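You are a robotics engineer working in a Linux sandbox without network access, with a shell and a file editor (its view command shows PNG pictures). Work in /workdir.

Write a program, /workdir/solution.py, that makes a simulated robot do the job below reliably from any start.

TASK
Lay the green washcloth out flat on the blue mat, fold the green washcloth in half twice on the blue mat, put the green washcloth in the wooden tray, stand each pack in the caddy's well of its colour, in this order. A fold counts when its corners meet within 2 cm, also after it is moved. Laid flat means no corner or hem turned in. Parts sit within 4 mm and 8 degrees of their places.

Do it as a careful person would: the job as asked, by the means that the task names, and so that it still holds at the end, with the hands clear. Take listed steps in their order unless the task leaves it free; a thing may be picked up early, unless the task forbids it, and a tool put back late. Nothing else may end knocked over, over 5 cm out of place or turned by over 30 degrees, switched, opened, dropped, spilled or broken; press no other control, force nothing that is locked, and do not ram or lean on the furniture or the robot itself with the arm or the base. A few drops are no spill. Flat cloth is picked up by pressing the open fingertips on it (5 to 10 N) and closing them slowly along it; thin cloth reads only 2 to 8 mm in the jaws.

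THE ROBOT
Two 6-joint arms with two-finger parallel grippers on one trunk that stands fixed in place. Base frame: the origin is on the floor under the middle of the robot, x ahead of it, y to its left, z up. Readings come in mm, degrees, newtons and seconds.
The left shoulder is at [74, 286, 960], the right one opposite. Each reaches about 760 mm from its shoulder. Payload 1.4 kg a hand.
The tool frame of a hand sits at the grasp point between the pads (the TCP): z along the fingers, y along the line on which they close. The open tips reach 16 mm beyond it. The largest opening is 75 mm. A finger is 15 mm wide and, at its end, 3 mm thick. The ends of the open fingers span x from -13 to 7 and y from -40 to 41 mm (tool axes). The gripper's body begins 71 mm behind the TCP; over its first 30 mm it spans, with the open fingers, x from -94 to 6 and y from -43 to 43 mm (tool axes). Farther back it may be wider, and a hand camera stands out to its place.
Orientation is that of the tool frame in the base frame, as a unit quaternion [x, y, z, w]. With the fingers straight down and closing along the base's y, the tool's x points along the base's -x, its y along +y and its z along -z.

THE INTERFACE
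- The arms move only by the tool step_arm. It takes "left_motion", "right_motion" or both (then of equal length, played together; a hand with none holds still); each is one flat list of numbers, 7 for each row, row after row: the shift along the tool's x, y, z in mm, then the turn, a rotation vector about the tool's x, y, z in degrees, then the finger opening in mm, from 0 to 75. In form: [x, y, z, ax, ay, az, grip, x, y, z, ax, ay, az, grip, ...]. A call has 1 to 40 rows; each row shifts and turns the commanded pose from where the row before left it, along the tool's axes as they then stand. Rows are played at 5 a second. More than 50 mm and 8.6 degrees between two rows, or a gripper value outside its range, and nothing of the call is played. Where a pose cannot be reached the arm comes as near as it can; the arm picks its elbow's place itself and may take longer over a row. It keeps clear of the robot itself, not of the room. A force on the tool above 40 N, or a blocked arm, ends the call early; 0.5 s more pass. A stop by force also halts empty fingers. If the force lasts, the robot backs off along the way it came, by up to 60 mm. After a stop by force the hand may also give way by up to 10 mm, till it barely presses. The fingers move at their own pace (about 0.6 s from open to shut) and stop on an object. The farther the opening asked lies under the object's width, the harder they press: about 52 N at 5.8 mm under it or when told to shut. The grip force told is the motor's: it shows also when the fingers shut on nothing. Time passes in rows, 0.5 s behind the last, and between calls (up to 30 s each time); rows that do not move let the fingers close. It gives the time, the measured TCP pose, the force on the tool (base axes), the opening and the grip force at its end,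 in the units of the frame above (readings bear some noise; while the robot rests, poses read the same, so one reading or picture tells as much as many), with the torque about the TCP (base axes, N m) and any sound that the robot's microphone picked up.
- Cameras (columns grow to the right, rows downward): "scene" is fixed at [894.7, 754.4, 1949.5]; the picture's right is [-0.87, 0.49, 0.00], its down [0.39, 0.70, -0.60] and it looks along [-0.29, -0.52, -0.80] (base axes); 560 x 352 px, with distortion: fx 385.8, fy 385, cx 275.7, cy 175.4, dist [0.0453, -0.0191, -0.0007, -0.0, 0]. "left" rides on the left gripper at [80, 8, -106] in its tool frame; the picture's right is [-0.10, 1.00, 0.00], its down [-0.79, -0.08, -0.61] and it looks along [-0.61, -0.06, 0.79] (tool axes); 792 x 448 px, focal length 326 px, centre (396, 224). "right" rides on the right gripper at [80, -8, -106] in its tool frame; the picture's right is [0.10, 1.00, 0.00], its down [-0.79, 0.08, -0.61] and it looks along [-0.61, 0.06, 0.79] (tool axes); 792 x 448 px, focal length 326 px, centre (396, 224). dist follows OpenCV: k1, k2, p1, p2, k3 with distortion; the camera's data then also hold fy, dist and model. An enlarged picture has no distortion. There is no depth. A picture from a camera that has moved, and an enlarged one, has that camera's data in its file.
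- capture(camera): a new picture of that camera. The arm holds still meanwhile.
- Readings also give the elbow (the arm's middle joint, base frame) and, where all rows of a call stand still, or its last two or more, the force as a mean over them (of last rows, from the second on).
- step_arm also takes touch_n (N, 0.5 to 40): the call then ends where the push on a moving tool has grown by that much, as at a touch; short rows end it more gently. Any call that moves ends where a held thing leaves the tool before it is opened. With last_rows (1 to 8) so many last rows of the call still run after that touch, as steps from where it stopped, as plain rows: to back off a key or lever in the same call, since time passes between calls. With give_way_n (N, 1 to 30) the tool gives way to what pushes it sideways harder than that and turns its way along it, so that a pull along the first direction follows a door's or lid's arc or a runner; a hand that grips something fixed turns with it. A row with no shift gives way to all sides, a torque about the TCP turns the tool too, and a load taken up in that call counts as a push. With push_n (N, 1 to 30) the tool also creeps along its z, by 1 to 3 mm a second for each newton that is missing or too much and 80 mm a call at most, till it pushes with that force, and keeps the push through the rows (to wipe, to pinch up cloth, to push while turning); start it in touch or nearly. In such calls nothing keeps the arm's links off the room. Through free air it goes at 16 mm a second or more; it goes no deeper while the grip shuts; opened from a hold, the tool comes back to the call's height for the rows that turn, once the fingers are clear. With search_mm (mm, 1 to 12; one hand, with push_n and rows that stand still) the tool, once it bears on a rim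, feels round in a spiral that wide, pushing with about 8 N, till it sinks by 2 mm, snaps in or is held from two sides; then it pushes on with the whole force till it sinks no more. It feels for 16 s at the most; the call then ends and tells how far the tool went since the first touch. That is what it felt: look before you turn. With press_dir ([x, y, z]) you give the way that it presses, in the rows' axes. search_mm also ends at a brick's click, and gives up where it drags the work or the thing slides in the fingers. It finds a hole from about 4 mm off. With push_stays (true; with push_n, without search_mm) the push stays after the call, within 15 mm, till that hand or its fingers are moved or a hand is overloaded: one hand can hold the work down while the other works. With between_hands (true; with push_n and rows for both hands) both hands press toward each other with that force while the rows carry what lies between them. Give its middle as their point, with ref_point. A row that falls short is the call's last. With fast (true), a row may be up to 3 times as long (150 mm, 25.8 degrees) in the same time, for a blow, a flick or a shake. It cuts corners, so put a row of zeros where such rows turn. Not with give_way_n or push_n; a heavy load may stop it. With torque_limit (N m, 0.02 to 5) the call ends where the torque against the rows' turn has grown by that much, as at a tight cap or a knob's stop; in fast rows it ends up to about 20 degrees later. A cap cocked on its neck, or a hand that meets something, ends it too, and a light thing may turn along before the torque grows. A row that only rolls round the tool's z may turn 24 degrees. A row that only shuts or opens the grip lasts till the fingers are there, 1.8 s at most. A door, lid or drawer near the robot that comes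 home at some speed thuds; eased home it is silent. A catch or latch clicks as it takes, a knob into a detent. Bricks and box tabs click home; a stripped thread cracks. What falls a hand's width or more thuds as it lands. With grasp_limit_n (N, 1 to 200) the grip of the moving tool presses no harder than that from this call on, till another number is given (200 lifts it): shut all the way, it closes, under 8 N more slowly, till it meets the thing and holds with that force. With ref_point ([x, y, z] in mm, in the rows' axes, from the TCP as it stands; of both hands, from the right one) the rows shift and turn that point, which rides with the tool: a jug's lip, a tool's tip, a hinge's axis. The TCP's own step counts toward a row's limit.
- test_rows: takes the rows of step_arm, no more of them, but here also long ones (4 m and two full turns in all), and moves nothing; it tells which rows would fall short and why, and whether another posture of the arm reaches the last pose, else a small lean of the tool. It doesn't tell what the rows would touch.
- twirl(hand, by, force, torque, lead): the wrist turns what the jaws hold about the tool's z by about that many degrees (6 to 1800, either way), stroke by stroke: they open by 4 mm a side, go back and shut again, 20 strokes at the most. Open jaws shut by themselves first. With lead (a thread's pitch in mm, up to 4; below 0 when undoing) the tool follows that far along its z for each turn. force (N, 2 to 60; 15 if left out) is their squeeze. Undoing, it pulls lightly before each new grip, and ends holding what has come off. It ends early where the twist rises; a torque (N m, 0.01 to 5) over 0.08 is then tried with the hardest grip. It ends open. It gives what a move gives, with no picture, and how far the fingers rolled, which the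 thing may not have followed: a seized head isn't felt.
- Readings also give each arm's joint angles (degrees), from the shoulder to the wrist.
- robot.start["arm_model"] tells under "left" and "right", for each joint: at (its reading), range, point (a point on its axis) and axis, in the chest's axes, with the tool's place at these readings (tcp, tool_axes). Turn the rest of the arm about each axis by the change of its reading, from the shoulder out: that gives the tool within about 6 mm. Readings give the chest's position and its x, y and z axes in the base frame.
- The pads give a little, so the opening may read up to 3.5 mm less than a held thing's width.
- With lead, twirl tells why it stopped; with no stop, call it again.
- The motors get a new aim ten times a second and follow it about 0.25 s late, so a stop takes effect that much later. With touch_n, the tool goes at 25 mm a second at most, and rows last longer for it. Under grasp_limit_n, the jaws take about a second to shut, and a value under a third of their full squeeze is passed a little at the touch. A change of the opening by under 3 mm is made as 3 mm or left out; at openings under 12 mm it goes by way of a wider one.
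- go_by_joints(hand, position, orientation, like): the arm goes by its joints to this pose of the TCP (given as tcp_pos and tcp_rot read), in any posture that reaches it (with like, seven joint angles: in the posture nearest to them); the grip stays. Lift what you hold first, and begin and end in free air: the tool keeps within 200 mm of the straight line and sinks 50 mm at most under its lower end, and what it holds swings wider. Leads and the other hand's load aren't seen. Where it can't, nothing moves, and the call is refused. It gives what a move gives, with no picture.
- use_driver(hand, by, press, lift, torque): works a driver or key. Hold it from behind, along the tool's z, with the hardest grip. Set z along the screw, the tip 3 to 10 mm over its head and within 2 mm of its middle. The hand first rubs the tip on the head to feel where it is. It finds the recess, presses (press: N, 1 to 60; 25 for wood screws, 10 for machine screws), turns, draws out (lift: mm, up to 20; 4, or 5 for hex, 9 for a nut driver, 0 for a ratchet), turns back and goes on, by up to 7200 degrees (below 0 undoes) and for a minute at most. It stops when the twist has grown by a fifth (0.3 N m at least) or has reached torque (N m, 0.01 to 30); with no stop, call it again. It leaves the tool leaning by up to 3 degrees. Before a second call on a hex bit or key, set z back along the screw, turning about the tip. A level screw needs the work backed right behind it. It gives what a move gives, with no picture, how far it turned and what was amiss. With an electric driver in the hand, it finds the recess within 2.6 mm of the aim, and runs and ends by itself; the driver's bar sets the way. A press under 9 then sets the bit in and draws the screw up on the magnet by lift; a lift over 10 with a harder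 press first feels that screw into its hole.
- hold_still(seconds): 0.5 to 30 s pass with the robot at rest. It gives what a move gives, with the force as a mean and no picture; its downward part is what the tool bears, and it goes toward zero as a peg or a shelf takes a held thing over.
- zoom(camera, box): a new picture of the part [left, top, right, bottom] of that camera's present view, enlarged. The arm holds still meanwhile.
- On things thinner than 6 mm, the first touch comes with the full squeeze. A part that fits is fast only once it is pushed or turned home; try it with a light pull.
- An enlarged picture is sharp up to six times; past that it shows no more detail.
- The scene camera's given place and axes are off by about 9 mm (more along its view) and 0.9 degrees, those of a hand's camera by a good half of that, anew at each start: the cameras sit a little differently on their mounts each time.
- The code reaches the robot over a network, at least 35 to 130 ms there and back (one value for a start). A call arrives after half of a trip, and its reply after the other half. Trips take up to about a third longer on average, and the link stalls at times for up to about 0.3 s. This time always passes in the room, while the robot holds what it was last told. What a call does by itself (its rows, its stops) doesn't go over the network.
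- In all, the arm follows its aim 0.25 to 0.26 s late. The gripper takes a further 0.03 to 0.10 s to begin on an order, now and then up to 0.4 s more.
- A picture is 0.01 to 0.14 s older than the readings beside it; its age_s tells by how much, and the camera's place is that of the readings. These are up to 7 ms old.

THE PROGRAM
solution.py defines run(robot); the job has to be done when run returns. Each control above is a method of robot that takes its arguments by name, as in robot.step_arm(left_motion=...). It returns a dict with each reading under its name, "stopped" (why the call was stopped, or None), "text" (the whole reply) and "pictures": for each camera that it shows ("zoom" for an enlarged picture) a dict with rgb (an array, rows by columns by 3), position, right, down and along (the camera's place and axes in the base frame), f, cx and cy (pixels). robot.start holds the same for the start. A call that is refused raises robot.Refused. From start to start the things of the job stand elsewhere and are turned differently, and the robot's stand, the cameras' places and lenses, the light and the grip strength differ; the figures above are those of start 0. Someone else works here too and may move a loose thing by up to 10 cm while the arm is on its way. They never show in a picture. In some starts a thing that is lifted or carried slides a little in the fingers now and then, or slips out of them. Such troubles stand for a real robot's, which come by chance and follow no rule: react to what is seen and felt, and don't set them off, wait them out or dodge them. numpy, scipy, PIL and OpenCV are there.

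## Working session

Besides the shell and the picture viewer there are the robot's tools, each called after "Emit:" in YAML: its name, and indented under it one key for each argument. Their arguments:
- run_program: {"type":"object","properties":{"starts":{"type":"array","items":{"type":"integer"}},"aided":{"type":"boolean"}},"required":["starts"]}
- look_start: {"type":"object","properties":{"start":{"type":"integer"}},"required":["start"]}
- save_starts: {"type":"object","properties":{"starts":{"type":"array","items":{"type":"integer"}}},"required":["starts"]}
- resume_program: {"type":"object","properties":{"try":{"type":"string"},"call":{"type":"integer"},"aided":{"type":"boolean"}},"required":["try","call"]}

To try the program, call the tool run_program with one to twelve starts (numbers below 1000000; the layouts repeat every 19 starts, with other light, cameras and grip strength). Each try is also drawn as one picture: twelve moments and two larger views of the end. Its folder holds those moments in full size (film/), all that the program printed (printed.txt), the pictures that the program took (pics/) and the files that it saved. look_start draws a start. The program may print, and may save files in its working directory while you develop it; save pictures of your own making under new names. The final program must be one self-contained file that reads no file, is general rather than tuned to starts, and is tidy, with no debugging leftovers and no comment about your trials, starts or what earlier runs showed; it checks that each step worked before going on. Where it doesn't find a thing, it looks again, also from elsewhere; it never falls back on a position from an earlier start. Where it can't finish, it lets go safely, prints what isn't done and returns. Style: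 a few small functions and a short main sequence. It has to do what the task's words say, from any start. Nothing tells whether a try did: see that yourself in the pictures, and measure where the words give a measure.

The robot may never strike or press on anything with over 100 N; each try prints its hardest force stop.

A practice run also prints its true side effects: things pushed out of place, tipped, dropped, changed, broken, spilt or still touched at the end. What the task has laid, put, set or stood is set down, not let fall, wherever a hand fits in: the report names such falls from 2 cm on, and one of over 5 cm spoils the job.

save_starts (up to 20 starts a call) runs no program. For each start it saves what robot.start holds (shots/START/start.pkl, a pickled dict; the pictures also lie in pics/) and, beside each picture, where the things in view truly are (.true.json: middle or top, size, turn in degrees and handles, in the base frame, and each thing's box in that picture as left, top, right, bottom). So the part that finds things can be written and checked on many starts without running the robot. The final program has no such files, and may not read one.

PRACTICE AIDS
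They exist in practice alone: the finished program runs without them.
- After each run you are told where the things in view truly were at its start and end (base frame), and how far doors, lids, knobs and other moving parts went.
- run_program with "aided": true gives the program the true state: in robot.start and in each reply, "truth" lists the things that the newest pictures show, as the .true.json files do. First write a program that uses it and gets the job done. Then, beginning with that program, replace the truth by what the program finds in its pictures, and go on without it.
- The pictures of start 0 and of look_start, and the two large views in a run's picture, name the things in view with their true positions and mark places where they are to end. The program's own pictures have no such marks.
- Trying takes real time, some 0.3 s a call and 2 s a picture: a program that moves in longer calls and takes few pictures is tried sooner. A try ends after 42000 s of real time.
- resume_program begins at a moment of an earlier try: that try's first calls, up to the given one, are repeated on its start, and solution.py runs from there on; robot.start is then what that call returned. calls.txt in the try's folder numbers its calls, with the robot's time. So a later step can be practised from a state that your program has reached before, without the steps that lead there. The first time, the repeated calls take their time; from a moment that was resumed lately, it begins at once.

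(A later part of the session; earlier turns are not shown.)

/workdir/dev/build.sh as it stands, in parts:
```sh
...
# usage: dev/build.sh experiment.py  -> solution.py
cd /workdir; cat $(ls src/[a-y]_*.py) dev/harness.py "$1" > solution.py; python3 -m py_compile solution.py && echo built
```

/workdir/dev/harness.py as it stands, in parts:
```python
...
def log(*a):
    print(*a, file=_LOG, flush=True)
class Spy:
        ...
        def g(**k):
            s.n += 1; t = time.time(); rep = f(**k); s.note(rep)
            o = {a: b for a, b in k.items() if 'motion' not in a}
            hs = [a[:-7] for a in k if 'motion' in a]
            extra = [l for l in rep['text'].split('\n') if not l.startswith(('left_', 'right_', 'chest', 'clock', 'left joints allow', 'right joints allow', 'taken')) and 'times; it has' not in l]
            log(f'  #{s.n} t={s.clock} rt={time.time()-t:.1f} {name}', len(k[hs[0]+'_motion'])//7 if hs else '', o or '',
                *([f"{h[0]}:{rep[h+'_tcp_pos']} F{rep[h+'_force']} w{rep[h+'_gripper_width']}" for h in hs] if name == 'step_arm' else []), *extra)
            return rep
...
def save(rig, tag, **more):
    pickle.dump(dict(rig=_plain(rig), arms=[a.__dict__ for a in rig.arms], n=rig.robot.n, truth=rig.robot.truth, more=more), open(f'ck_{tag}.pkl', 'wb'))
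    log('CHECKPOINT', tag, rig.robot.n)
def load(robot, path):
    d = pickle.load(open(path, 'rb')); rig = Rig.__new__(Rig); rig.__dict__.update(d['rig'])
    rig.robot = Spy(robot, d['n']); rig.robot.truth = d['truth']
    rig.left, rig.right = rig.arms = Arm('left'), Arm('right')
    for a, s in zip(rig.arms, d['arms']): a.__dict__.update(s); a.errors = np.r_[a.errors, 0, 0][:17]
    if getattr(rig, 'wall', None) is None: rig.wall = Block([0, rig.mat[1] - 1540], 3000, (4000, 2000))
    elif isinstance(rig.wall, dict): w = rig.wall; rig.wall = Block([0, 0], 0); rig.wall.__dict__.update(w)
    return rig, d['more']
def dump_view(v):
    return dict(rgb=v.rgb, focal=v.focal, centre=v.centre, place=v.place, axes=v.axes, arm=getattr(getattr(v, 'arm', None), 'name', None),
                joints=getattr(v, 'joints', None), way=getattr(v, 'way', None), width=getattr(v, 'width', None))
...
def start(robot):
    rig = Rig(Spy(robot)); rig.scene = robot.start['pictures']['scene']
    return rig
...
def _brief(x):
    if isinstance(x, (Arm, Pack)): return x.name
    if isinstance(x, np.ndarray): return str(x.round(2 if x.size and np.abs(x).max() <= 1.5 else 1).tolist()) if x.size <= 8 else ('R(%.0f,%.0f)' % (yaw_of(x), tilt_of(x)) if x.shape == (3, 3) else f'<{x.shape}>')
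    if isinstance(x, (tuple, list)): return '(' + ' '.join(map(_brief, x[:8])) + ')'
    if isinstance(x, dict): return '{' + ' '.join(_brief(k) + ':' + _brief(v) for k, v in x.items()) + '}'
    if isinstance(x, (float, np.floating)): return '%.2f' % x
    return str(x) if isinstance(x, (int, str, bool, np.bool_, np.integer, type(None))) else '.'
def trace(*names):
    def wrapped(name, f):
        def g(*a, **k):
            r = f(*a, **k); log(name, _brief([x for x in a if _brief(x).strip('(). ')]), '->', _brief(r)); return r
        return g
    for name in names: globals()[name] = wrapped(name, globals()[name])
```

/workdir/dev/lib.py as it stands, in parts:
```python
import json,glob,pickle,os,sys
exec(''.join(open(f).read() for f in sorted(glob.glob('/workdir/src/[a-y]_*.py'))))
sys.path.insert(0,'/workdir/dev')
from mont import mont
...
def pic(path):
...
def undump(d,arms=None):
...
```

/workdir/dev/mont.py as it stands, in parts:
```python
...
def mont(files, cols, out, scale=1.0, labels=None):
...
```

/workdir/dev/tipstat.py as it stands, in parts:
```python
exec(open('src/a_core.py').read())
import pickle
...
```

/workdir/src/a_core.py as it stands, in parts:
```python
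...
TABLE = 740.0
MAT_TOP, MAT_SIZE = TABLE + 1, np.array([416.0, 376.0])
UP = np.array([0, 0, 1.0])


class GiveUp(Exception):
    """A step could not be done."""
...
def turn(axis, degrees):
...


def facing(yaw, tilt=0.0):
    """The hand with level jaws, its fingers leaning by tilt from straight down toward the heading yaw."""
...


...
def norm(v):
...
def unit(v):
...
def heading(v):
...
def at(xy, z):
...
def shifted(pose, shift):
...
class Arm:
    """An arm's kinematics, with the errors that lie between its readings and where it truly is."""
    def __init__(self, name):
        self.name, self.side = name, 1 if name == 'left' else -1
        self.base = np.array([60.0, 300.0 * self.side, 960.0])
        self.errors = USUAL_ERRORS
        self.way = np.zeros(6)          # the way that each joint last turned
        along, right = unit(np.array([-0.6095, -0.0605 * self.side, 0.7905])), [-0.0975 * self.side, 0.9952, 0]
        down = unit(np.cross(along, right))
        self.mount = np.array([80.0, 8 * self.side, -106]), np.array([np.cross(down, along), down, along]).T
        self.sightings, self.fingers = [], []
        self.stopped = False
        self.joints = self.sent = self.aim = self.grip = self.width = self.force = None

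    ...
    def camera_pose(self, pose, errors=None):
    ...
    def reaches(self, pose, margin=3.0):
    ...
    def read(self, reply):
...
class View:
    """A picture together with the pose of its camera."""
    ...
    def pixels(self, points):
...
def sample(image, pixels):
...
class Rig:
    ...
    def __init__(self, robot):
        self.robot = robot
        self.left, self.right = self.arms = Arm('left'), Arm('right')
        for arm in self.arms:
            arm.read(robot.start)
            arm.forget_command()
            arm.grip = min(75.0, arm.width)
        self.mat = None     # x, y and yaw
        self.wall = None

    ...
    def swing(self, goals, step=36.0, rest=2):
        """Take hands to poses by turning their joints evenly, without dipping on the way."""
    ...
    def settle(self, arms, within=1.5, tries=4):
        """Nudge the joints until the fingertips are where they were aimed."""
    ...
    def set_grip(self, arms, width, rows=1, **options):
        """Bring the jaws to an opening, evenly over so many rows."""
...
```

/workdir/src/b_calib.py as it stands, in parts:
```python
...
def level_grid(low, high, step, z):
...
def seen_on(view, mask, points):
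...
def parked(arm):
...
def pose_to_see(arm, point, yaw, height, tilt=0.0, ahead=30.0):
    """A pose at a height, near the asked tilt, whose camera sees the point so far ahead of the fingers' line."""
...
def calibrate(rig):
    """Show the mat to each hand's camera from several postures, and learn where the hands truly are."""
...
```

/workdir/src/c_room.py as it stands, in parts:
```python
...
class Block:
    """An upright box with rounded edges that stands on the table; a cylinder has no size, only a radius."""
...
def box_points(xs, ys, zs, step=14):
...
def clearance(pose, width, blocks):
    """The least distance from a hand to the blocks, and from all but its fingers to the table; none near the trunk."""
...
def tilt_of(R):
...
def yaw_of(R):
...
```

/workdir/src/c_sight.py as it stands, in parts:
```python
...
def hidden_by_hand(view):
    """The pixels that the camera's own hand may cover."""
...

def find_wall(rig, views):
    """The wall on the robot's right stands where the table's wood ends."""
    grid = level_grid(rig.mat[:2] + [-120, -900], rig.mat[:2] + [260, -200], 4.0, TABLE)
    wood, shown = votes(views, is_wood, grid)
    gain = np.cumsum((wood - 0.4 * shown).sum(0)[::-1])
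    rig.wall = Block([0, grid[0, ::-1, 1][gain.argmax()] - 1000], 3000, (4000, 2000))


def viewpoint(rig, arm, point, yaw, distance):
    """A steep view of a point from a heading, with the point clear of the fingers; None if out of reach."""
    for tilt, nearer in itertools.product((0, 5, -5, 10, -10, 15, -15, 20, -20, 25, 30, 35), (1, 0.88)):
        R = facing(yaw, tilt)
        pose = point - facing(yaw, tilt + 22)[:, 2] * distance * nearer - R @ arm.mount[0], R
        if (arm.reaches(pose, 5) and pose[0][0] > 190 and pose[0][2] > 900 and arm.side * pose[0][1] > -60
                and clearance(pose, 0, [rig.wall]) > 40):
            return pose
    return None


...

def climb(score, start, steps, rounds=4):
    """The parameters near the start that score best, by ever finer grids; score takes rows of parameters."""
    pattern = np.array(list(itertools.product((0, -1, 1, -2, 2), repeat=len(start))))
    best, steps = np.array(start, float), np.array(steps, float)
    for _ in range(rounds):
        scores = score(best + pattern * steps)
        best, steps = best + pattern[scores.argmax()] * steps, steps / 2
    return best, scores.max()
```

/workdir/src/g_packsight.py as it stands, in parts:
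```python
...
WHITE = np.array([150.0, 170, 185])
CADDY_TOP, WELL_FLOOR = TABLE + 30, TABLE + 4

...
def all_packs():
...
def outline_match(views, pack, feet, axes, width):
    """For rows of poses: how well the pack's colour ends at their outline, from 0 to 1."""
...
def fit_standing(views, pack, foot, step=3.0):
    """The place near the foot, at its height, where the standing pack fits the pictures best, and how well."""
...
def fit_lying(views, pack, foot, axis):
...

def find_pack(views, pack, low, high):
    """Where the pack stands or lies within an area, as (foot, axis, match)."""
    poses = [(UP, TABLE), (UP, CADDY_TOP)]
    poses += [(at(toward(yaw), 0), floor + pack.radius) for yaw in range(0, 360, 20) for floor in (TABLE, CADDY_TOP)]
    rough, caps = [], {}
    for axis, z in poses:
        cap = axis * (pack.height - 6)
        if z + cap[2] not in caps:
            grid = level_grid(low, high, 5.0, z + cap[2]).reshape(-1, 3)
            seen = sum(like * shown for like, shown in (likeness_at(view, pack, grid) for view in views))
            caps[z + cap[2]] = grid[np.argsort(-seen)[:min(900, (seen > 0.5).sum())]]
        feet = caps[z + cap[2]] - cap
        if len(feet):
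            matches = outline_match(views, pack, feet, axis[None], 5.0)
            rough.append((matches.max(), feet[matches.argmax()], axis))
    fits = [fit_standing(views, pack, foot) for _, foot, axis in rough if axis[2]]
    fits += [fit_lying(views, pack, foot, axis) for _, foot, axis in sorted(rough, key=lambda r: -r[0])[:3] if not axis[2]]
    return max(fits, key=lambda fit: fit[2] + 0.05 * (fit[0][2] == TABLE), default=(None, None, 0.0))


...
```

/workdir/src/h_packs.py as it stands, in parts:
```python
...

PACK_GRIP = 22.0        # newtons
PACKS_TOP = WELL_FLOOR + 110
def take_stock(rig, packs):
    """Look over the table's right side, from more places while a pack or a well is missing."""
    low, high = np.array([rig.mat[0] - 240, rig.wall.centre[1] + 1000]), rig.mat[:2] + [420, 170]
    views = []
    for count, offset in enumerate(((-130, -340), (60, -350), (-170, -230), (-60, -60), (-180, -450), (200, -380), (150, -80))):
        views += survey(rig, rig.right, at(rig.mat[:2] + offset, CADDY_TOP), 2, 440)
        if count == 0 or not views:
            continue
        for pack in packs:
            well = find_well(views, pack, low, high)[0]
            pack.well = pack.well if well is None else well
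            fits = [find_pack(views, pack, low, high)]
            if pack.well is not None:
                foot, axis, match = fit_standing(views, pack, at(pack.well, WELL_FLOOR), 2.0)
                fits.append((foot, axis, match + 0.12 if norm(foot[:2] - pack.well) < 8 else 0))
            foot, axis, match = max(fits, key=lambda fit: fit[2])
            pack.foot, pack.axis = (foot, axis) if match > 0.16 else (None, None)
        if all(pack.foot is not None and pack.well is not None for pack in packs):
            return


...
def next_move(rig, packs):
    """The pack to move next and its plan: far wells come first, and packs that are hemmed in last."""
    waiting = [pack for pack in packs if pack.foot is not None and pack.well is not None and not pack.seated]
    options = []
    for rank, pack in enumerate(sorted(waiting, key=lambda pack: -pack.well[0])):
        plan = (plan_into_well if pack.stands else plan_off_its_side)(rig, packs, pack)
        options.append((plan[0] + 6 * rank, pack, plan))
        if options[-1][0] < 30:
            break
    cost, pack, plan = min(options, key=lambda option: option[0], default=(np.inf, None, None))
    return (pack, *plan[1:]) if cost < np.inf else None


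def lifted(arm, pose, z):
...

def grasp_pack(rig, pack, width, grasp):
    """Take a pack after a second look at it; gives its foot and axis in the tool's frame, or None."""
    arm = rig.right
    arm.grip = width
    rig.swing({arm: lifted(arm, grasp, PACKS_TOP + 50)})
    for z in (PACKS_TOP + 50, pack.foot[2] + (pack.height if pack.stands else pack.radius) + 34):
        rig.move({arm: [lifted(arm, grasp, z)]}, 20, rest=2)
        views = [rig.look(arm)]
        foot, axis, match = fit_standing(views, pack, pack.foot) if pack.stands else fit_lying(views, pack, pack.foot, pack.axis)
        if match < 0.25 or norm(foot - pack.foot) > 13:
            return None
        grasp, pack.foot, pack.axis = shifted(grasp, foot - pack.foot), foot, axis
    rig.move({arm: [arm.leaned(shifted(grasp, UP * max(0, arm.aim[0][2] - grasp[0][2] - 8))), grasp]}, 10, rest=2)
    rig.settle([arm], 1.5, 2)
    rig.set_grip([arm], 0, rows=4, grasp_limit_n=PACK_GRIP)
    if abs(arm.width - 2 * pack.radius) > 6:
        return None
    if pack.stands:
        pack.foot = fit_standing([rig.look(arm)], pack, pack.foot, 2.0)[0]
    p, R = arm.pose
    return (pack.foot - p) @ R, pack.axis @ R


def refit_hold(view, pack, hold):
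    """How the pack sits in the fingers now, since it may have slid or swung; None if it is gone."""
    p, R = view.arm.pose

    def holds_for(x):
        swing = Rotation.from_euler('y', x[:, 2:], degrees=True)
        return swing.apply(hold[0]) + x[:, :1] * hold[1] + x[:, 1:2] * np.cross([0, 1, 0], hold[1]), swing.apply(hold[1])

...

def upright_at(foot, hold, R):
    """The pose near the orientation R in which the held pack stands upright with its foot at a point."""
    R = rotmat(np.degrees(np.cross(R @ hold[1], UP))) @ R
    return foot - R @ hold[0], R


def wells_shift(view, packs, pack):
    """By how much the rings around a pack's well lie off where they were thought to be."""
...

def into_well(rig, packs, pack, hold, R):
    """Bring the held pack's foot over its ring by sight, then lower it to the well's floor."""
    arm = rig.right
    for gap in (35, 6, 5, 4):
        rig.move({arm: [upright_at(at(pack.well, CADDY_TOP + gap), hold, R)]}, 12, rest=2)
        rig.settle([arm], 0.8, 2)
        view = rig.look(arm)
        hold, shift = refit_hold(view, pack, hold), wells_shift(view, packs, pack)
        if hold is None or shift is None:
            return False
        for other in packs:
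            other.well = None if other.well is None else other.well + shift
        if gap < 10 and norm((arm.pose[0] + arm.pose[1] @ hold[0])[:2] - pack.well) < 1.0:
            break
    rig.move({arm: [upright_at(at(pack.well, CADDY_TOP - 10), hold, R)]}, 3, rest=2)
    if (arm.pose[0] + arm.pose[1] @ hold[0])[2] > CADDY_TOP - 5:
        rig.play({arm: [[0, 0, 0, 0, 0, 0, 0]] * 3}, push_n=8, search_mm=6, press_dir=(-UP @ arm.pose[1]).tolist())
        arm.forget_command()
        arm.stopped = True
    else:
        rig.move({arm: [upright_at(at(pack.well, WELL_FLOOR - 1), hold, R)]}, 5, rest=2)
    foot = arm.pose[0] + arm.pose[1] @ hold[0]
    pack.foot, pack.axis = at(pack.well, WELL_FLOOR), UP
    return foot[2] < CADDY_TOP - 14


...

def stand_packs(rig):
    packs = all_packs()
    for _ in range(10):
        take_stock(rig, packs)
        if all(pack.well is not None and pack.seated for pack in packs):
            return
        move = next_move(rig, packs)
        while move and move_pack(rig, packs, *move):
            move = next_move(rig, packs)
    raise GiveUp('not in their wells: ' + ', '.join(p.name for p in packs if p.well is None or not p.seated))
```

View /workdir/dev/m1.png

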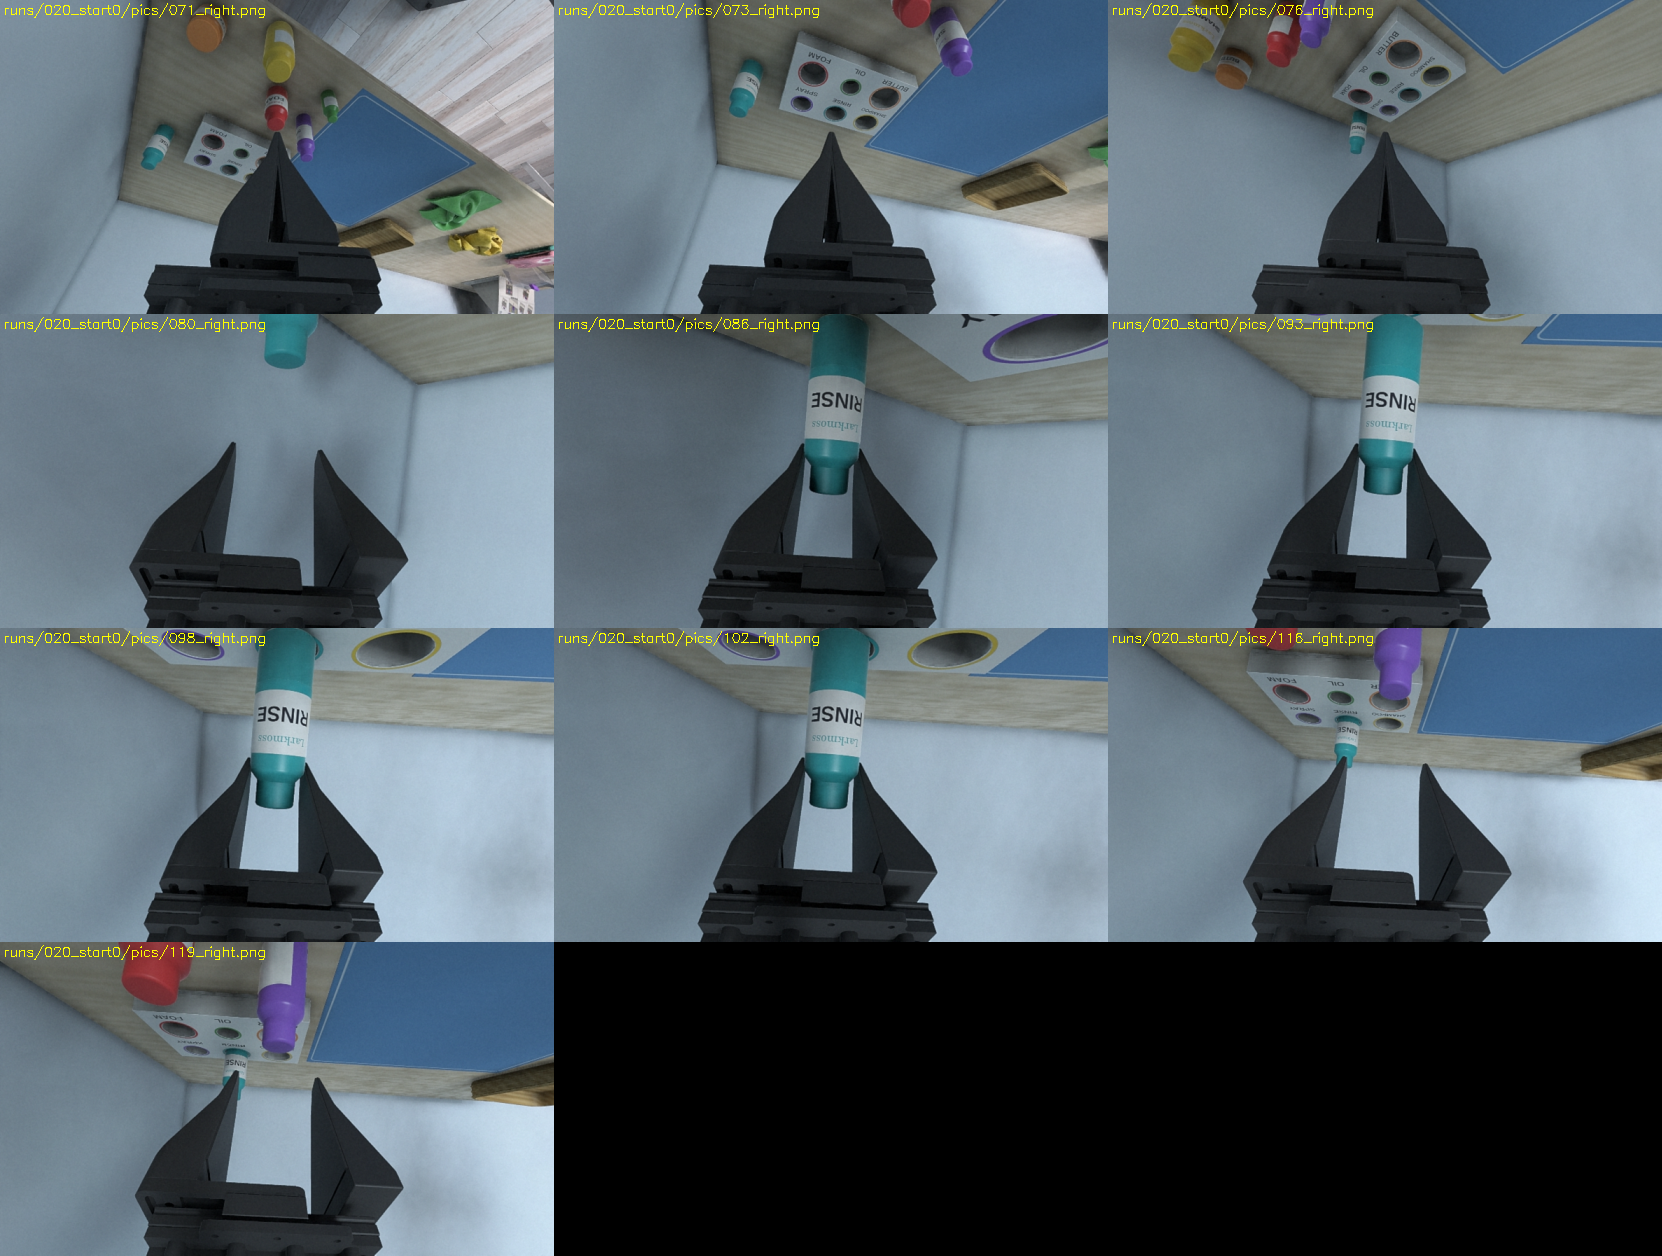

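```bash
cd /workdir && cat > /tmp/v.py <<'E'
exec(open('dev/lib.py').read())
fs=[f'runs/020_start3/pics/{n}_right.png' for n in ('061','069','074','079','083')]+[f'runs/020_start0/pics/{n}_right.png' for n in ('123','130','134','139','143')]
mont([cv2.imread(f)[:260,200:600] for f in fs],5,'dev/m1.png',0.8,[f[-25:] for f in fs])
ims=[];lab=[]
for s in range(39):
    p=pickle.load(open(f'shots/{s}/start.pkl','rb'))['pictures']['scene']; v=View(p)
    T={t['name']:t for t in json.load(open(f'shots/{s}/pics/000_scene.true.json'))['things']}
    if 'blue mat' not in T: 
        for f in glob.glob(f'shots/{s%19}/pics/*.true.json')+glob.glob(f'shots/{s%19+19}/pics/*.true.json'):
            for t in json.load(open(f))['things']: T.setdefault(t['name'],t)
    c=np.array(T['blue mat']['top'])+[60,-310,30]; u=v.pixels(c)
    im=cv2.getRectSubPix(v.rgb,(90,70),tuple(map(float,u)))[...,::-1]; ims.append(im); d=c-v.place
    lab.append('%d h%.0f e%.0f d%.0f'%(s,heading(d),heading([norm(d[:2]),-d[2]]),norm(d)/10))
mont(ims,8,'dev/m2.png',2.2,lab)
E
python3 /tmp/v.py
```

```text
(no output)
```

View /workdir/dev/m1.png

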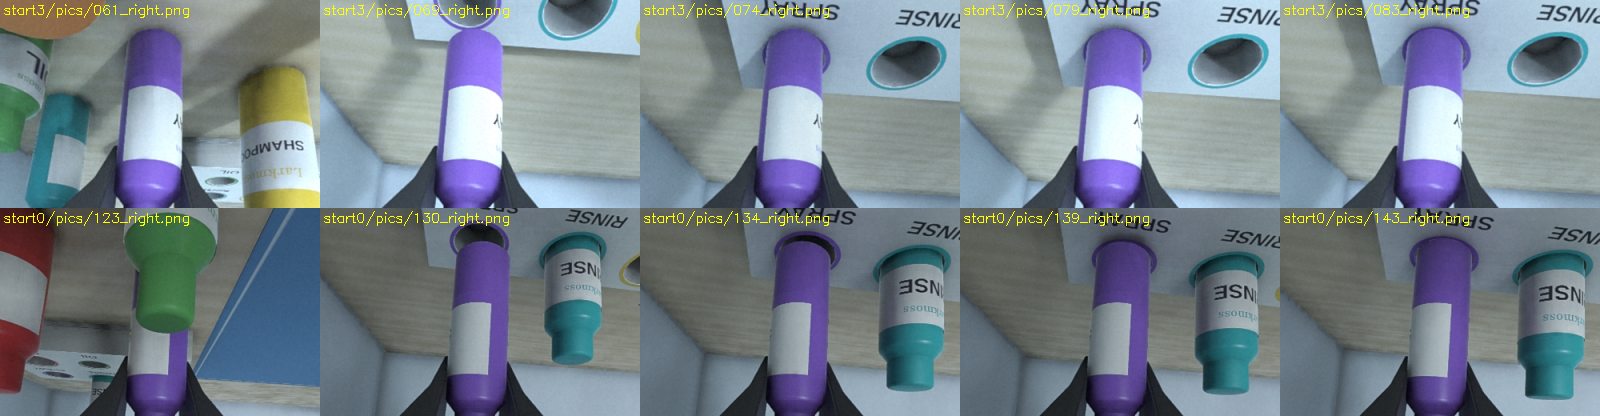

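View /workdir/dev/m2.png

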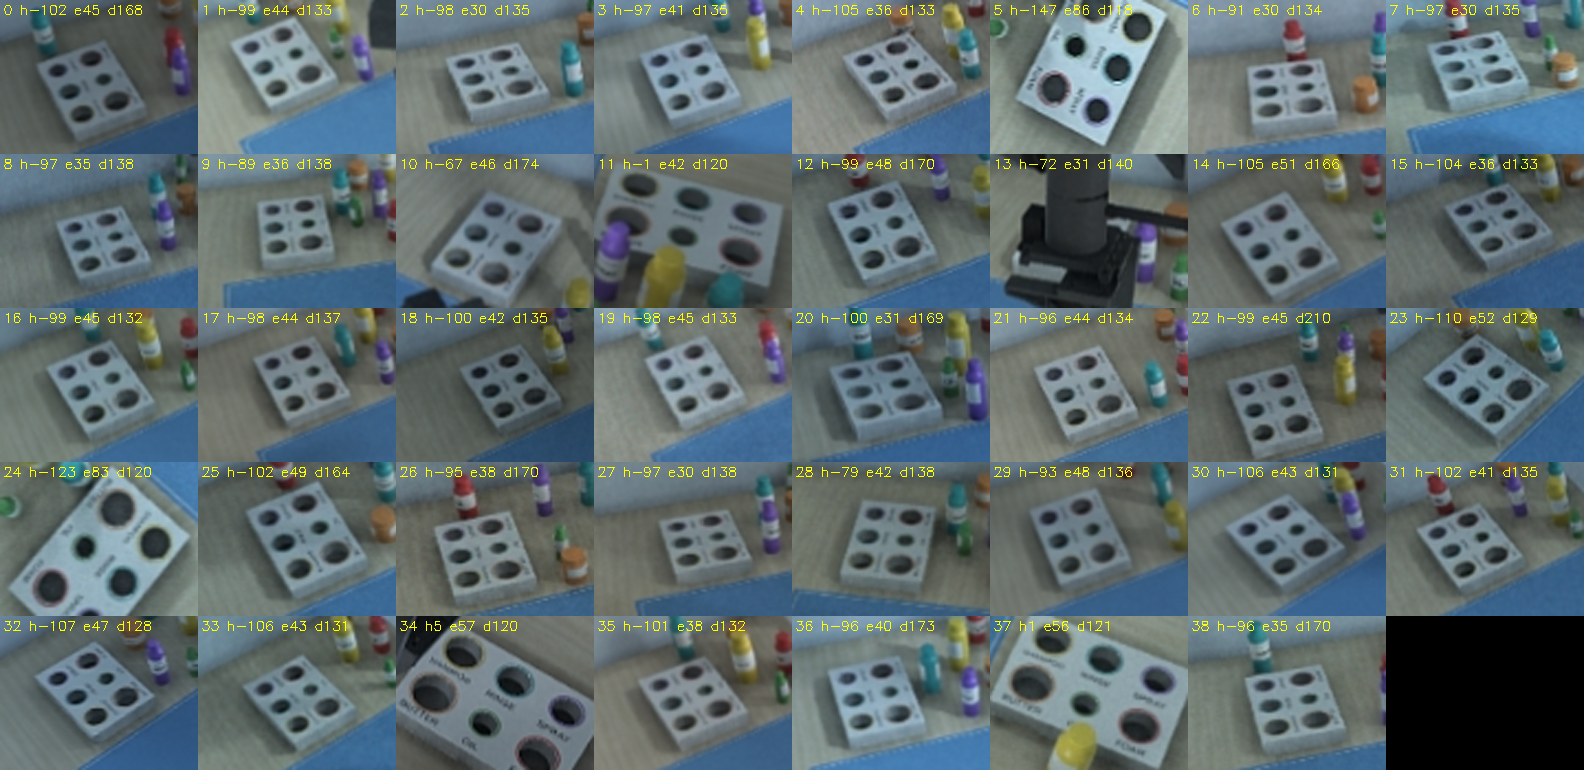

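```bash
cd /workdir
python3 - <<'E'
s=open('src/c_sight.py').read()
old=s[s.index('def find_wall('):s.index('def viewpoint(')]
new='''def find_wall(rig, views):
    """The pale blue wall on the robot's right stands where the table's warm colour ends."""
    grid = level_grid(rig.mat[:2] + [-120, -800], rig.mat[:2] + [300, -200], 4.0, TABLE)
    warmth = []
    for view in views:
        red, blue = (sample(view.rgb[..., k], view.pixels(grid)) + 1 for k in (0, 2))
        warmth.append(np.ma.array(np.log(red / blue), mask=~seen_on(view, ~hidden_by_hand(view), grid)))
    profile = np.ma.median(np.ma.concatenate(warmth), 0)
    cool, warm = np.percentile(profile.compressed(), [15, 85])
    gain = np.cumsum((profile - 0.65 * cool - 0.35 * warm).filled(0))
    rig.wall = Block([0, grid[0, gain.argmin(), 1] - 1000], 3000, (4000, 2000))


'''
s=s.replace(old,new)
s=s.replace('''def climb(score, start, steps, rounds=4):''','''def close_look(rig, arm, points):
    """An enlarged picture that holds the points, or the plain one where they fill it."""
    view = View({'rgb': np.zeros((*PICTURE[::-1], 3), np.uint8), **arm.lens}, arm.camera_pose(arm.pose))
    pixels = view.pixels(points)
    low, high = pixels.min(0), pixels.max(0)
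    size = PICTURE * np.clip(((high - low) / PICTURE).max(), 1 / 6, 1)
    corner = np.clip((low + high - size) / 2, 0, PICTURE - size)
    return rig.look(arm, None if size[0] > 0.7 * PICTURE[0] else [*corner, *(corner + size)])


def climb(score, start, steps, rounds=4):''')
s=s.replace("itertools.product((0, -1, 1, -2, 2), repeat=len(start))","itertools.product((0, -1, 1, -2, 2)[:5 if len(start) < 4 else 3], repeat=len(start))")
s=s.replace("        best, steps = best + pattern[scores.argmax()] * steps, steps / 2\n","        best, steps = best + pattern[scores.argmax()] * steps, steps * (0.5 if len(start) < 4 else 0.7)\n")
open('src/c_sight.py','w').write(s)

s=open('src/a_core.py').read()
s=s.replace("UP = np.array([0, 0, 1.0])\n","UP = np.array([0, 0, 1.0])\nPICTURE = np.array([792, 448])\n")
s=s.replace("            arm.grip = min(75.0, arm.width)\n","            arm.grip = min(75.0, arm.width)\n            arm.lens = {key: robot.start['pictures'][arm.name][key] for key in ('f', 'cx', 'cy')}\n")
s=s.replace("self.joints = self.sent = self.aim = self.grip = self.width = self.force = None","self.joints = self.sent = self.aim = self.grip = self.width = self.force = self.lens = None")
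open('src/a_core.py','w').write(s)

s=open('dev/harness.py').read()
s=s.replace("a.errors = np.r_[a.errors, 0, 0][:17]","a.errors = np.r_[a.errors, 0, 0][:17]; a.lens = getattr(a, 'lens', None) or dict(f=326, cx=396, cy=224)")
open('dev/harness.py','w').write(s)

s=open('src/g_packsight.py').read()
s=s.replace("TABLE + 30, TABLE + 4","TABLE + 30, TABLE + 5")
s=s.replace('''def find_pack(views''','''def fit_held(views, pack, foot, axis):
    """The foot and axis near the given ones with which a nearly upright pack fits the pictures best, and how well."""
    def poses(x):
        axes = unit(axis + np.c_[x[:, 3:], np.zeros(len(x))] / pack.height)
        return foot + x[:, :3] + (axis - axes) * pack.height / 2, axes

    best = np.zeros(5)
    for width, step in ((4.5, 6.0), (2.0, 2.0), (0.9, 0.6)):
        best, match = climb(lambda x: outline_match(views, pack, *poses(x), width) - norm(x) / 500, best, [step] * 5, 5)
    feet, axes = poses(best[None])
    return feet[0], axes[0], match


def find_pack(views''')
open('src/g_packsight.py','w').write(s)

s=open('src/h_packs.py').read()
s=s.replace("PACK_GRIP = 22.0 ","PACK_GRIP = 36.0 ")
s=s.replace('''        if count == 0 or not views:
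            continue
''','''        if count == 0 or not views:
            continue
        find_wall(rig, views)
        low, high = np.array([rig.mat[0] - 240, rig.wall.centre[1] + 1000]), rig.mat[:2] + [420, 170]
''').replace('''    low, high = np.array([rig.mat[0] - 240, rig.wall.centre[1] + 1000]), rig.mat[:2] + [420, 170]
    views = []
''','''    views = []
''')
s=s.replace("sorted(waiting, key=lambda pack: -pack.well[0])","sorted(waiting, key=lambda pack: pack.well @ [-3, 1])").replace("far wells come first, and packs that are hemmed in last","far and right wells come first, and packs that are hemmed in last")
s=s.replace("options.append((plan[0] + 6 * rank, pack, plan))\n        if options[-1][0] < 30:","options.append((plan[0] + 25 * rank, pack, plan))\n        if options[-1][0] < 25 * (rank + 1):")
old=s[s.index('def grasp_pack('):s.index('def upright_at(')]
new='''def grasp_pack(rig, pack, width, grasp):
    """Take a pack after another look at it; gives its foot and axis in the tool's frame, or None."""
    arm, middle = rig.right, pack.foot + pack.axis * pack.height / 2
    arm.grip = width
    above = lifted(arm, grasp, PACKS_TOP + 50)
    back = pose_to_see(arm, middle, yaw_of(grasp[1]), PACKS_TOP + 55, np.clip(tilt_of(grasp[1]) - 20, 0, 20), 20)
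    rig.swing({arm: back if back and clearance(back, width, [rig.wall]) > 15 else above})
    for first in (True, False):
        views = [rig.look(arm)]
        foot, axis, match = fit_standing(views, pack, pack.foot) if pack.stands else fit_lying(views, pack, pack.foot, pack.axis)
        if first and (match < 0.25 or norm(foot - pack.foot) > 13):
            return None
        if match > 0.3 and norm(foot - pack.foot) < (13 if first else 7):
            grasp, pack.foot, pack.axis = shifted(grasp, foot - pack.foot), foot, axis
        if first:
            rig.swing({arm: lifted(arm, grasp, PACKS_TOP + 40)}, rest=0)
            rig.move({arm: [lifted(arm, grasp, grasp[0][2] + 35), grasp]}, 10, rest=2)
        elif norm(arm.pose[0] - grasp[0]) > 2.5:
            rig.move({arm: [grasp]}, rest=2)
            rig.settle([arm], 1.5, 2)
    rig.set_grip([arm], 0, rows=4, grasp_limit_n=PACK_GRIP)
    p, R = arm.pose
    return ((pack.foot - p) @ R * [1, 0, 1], unit(pack.axis @ R * [1, 0, 1])) if carries(arm, pack) else None


def carries(arm, pack):
    return 2 * pack.cap - 4 < arm.width < 2 * pack.radius + 3


'''
s=s.replace(old,new)
old=s[s.index('def into_well('):s.index('def stand_packs(')]
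new='''def watch_caddy(rig, packs):
    """Bring the left hand's camera to where it sees the wells from the mat's side."""
    arm, wells = rig.left, np.array([pack.well for pack in packs if pack.well is not None])
    middle, options = at(wells.mean(0), CADDY_TOP + 30), []
    for yaw, distance, tilt in itertools.product(range(-90, -44, 8), range(400, 700, 40), range(5, 50, 8)):
        R = facing(yaw, tilt)
        pose = middle - facing(yaw, tilt + 22)[:, 2] * distance - R @ arm.mount[0], R
        if pose[0][1] > wells[:, 1].max() + 230 and pose[0][2] > 860 and arm.reaches(pose, 5):
            options.append((yaw + distance / 12 + abs(tilt - 25) / 2, pose))
    arm.grip = 0.0
    if options:
        rig.swing({arm: min(options, key=lambda option: option[0])[1]})


def sight_held(rig, packs, pack, hold):
    """Look at the held pack and at the rings with both cameras; gives how the pack sits in the fingers."""
    p, R = rig.right.pose
    foot, axis = p + R @ hold[0], R @ hold[1]
    around = box_points((-45, 45), (-45, 45), (-8, foot[2] + pack.height + 12 - CADDY_TOP), 200) + at(pack.well, CADDY_TOP)
    views = [rig.look(rig.right), close_look(rig, rig.left, around)]
    shift = wells_shift(views[0], packs, pack)
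    for other in packs:
        if shift is not None and other.well is not None:
            other.well = other.well + shift
    shift = wells_shift(views[1], packs, pack)
    if shift is None:
        return hold
    views[1].place = views[1].place - at(shift, 0)
    foot, axis, match = fit_held(views, pack, foot, axis)
    return ((foot - p) @ R, axis @ R) if match > 0.2 else hold


def into_well(rig, packs, pack, hold, R):
    """Bring the held pack's foot over its ring by sight and lower it; tells whether it went in."""
    arm = rig.right

    def lower(z, step, off=(0, 0)):
        rig.move({arm: [upright_at(at(pack.well + off, z), hold, R)]}, step, rest=2)
        return arm.pose[0] + arm.pose[1] @ hold[0]

    lower(CADDY_TOP + 26, 12)
    hold = sight_held(rig, packs, pack, hold)
    for off in ((0, 0), (0, 0), (1.5, 0), (-1.5, 0), (0, 1.5), (0, -1.5), (3, 0), (-3, 0)):
        for _ in range(3):
            lower(CADDY_TOP + 5, 6, off)
            rig.settle([arm], 0.8, 1)
            if not carries(arm, pack):
                return False
            hold = sight_held(rig, packs, pack, hold)
            if norm((arm.pose[0] + arm.pose[1] @ hold[0] - at(pack.well + off, CADDY_TOP + 5)) * [1, 1, 0.3]) < 1.3:
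                break
        if lower(CADDY_TOP - 6, 3, off)[2] < CADDY_TOP - 3.2 and lower(CADDY_TOP - 14, 3, off)[2] < CADDY_TOP - 9:
            lower(WELL_FLOOR, 4, off)
            pack.foot, pack.axis = at(pack.well, WELL_FLOOR), UP
            return True
        lower(CADDY_TOP + 12, 6)
    return False


def carry_pack(rig, pack, hold, goal):
    """Lift the held pack over the others and bring it above a pose; tells whether it is still held."""
    arm, high = rig.right, PACKS_TOP + 18 + norm(hold[0])
    rig.move({arm: [lifted(arm, shifted(arm.aim, UP), high)]}, 18)
    if carries(arm, pack):
        rig.swing({arm: lifted(arm, goal, high)}, 30, rest=0)
    return carries(arm, pack)


def move_pack(rig, packs, pack, width, grasp, release):
    """Carry out one plan; tells whether the pack now stands in its well."""
    arm, stood, done = rig.right, pack.stands, False
    hold = grasp_pack(rig, pack, width, grasp)
    if hold is not None:
        if carry_pack(rig, pack, hold, release) and stood:
            done = into_well(rig, packs, pack, hold, release[1])
            release = shifted(grasp, UP * (TABLE - pack.foot[2] if not done else 0))
        if not done and carries(arm, pack) and carry_pack(rig, pack, hold, release):
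            rig.move({arm: [lifted(arm, release, release[0][2] + 15), shifted(release, -UP)]}, 10, rest=2)
        width = 2 * pack.radius + 9
    if hold is not None or arm.grip == 0:
        rig.set_grip([arm], width, rows=3, grasp_limit_n=200)
        rig.move({arm: [lifted(arm, arm.aim, arm.aim[0][2] + 25), lifted(arm, shifted(arm.aim, UP * 26), PACKS_TOP + 50)]}, 15)
    return done


'''
s=s.replace(old,new)
s=s.replace('''    for _ in range(10):
        take_stock(rig, packs)
        if all(pack.well is not None and pack.seated for pack in packs):
            return
        move = next_move(rig, packs)
''','''    for _ in range(8):
        rig.swing({rig.left: parked(rig.left)})
        take_stock(rig, packs)
        if all(pack.well is not None and pack.seated for pack in packs):
            return
        move = next_move(rig, packs)
        if move:
            watch_caddy(rig, packs)
''')
open('src/h_packs.py','w').write(s)
E
cat > dev/e15.py <<'E'
trace('grasp_pack','wells_shift','into_well','fit_held','next_move')
NAMES=dict(yellow='baby shampoo bottle',teal='hair rinse bottle',purple='curl spray can',orange='hair butter jar',green='scalp oil bottle',red='hair foam bottle')
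WELLS=dict(yellow=(39,64),teal=(39,0),purple=(39,-64),orange=(-28.5,64),green=(-28.5,0),red=(-28.5,-64))
_ts=take_stock
def take_stock(rig,packs):
    _ts(rig,packs); log('STOCK',[(p.name,_brief(p.foot),_brief(p.axis) if not p.stands else '') for p in packs]); log('  wells',[_brief(p.well) for p in packs],'wall',rig.wall.centre[1]+1000-rig.mat[1])
    rig.stocks=getattr(rig,'stocks',0)+1
    if rig.stocks>3: raise GiveUp('enough')
_sh=sight_held; DUMP=[]
def sight_held(rig,packs,pack,hold):
    looks=[]; lk=rig.look
    def look(*a): looks.append(lk(*a)); looks[-1].raw=dump_view(looks[-1]); return looks[-1]
    rig.look=look; wells={p.name:p.well.copy() for p in packs}; h=_sh(rig,packs,pack,hold); del rig.look
    T=rig.robot.truth; p,R=rig.right.pose; f=p+R@h[0]; a=R@h[1]
    if NAMES[pack.name] in T:
        t=T[NAMES[pack.name]]; c=T['white hair wash caddy']; w=np.array(c['centre'][:2])+turn('z',c['yaw']+90)[:2,:2]@WELLS[pack.name]
        log('HELD',pack.name,'foot-well',(f-at(pack.well,770)).round(1),'mid-well',(f+a*pack.height/2-at(pack.well,770+pack.height/2)).round(1),'TRUE mid',(np.array(t['centre'])-at(w,770+pack.height/2)).round(1),'tilt %.1f'%np.degrees(np.arccos(a[2])),t['tilt'],'caddy',c['centre'][:2],c['yaw'])
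        DUMP.append(dict(views=[v.raw for v in looks],pack=pack.name,hold=hold,pose=(p,R),wells=wells,true=np.array(t['centre'])-at(w,770+pack.height/2),tilt=t['tilt'],errors={a.name:a.errors for a in rig.arms})); pickle.dump(DUMP,open('held.pkl','wb'))
    return h
def run(robot):
    rig=start(robot)
    try:
        views=calibrate(rig); find_wall(rig,views); log('MAT',rig.mat,'wall',rig.wall.centre[1]+1000-rig.mat[1])
        rig.off=rig.mat[:2]-np.array(rig.robot.truth['blue mat']['top'][:2]); save(rig,'cal')
        stand_packs(rig); rig.swing({rig.right:parked(rig.right)}); print('done')
    except Exception:
        log(traceback.format_exc()); print('EXC')
E
cat > /tmp/v.py <<'E'
exec(open('dev/lib.py').read())
class Rg: pass
for s in (0,1,3,6,11,12):
    d=pickle.load(open(f'runs/019_start{s}/data.pkl','rb')); rig=Rg(); rig.mat=d['mat']
    V=[undump(v) for v in d['D']['packs']['views']]; find_wall(rig,V[:4]); print(s,rig.wall.centre[1]+1000-rig.mat[1])
for m in ((578,-150),(378,-100),(528,50),(578,-100),(428,0)):
    rig=Rg(); rig.left=Arm('left'); rig.swing=lambda g:print(m,[(p[0].round(),round(yaw_of(p[1])),round(tilt_of(p[1]))) for p in g.values()])
    P=all_packs()
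    for p,w in zip(P,[[39,63],[39,0],[39,-63],[-28,63],[-28,0],[-28,-63]]): p.well=np.array(m)+[60,-310]+w
    watch_caddy(rig,P)
E
python3 /tmp/v.py; dev/build.sh dev/e15.py
```

```text
0 -536.0
1 -540.0000000000001
3 -535.9999999999999
6 -536.0
11 -540.0000000000001
12 -540.0000000000001
(578, -150) [(array([ 480., -112., 1000.]), -66, 45)]
(378, -100) [(array([ 436., -100.,  969.]), -90, 45)]
(528, 50) [(array([542.,  46., 969.]), -82, 45)]
(578, -100) [(array([ 520.,   -8., 1016.]), -74, 45)]
(428, 0) [(array([486.,   0., 969.]), -90, 45)]
built
```

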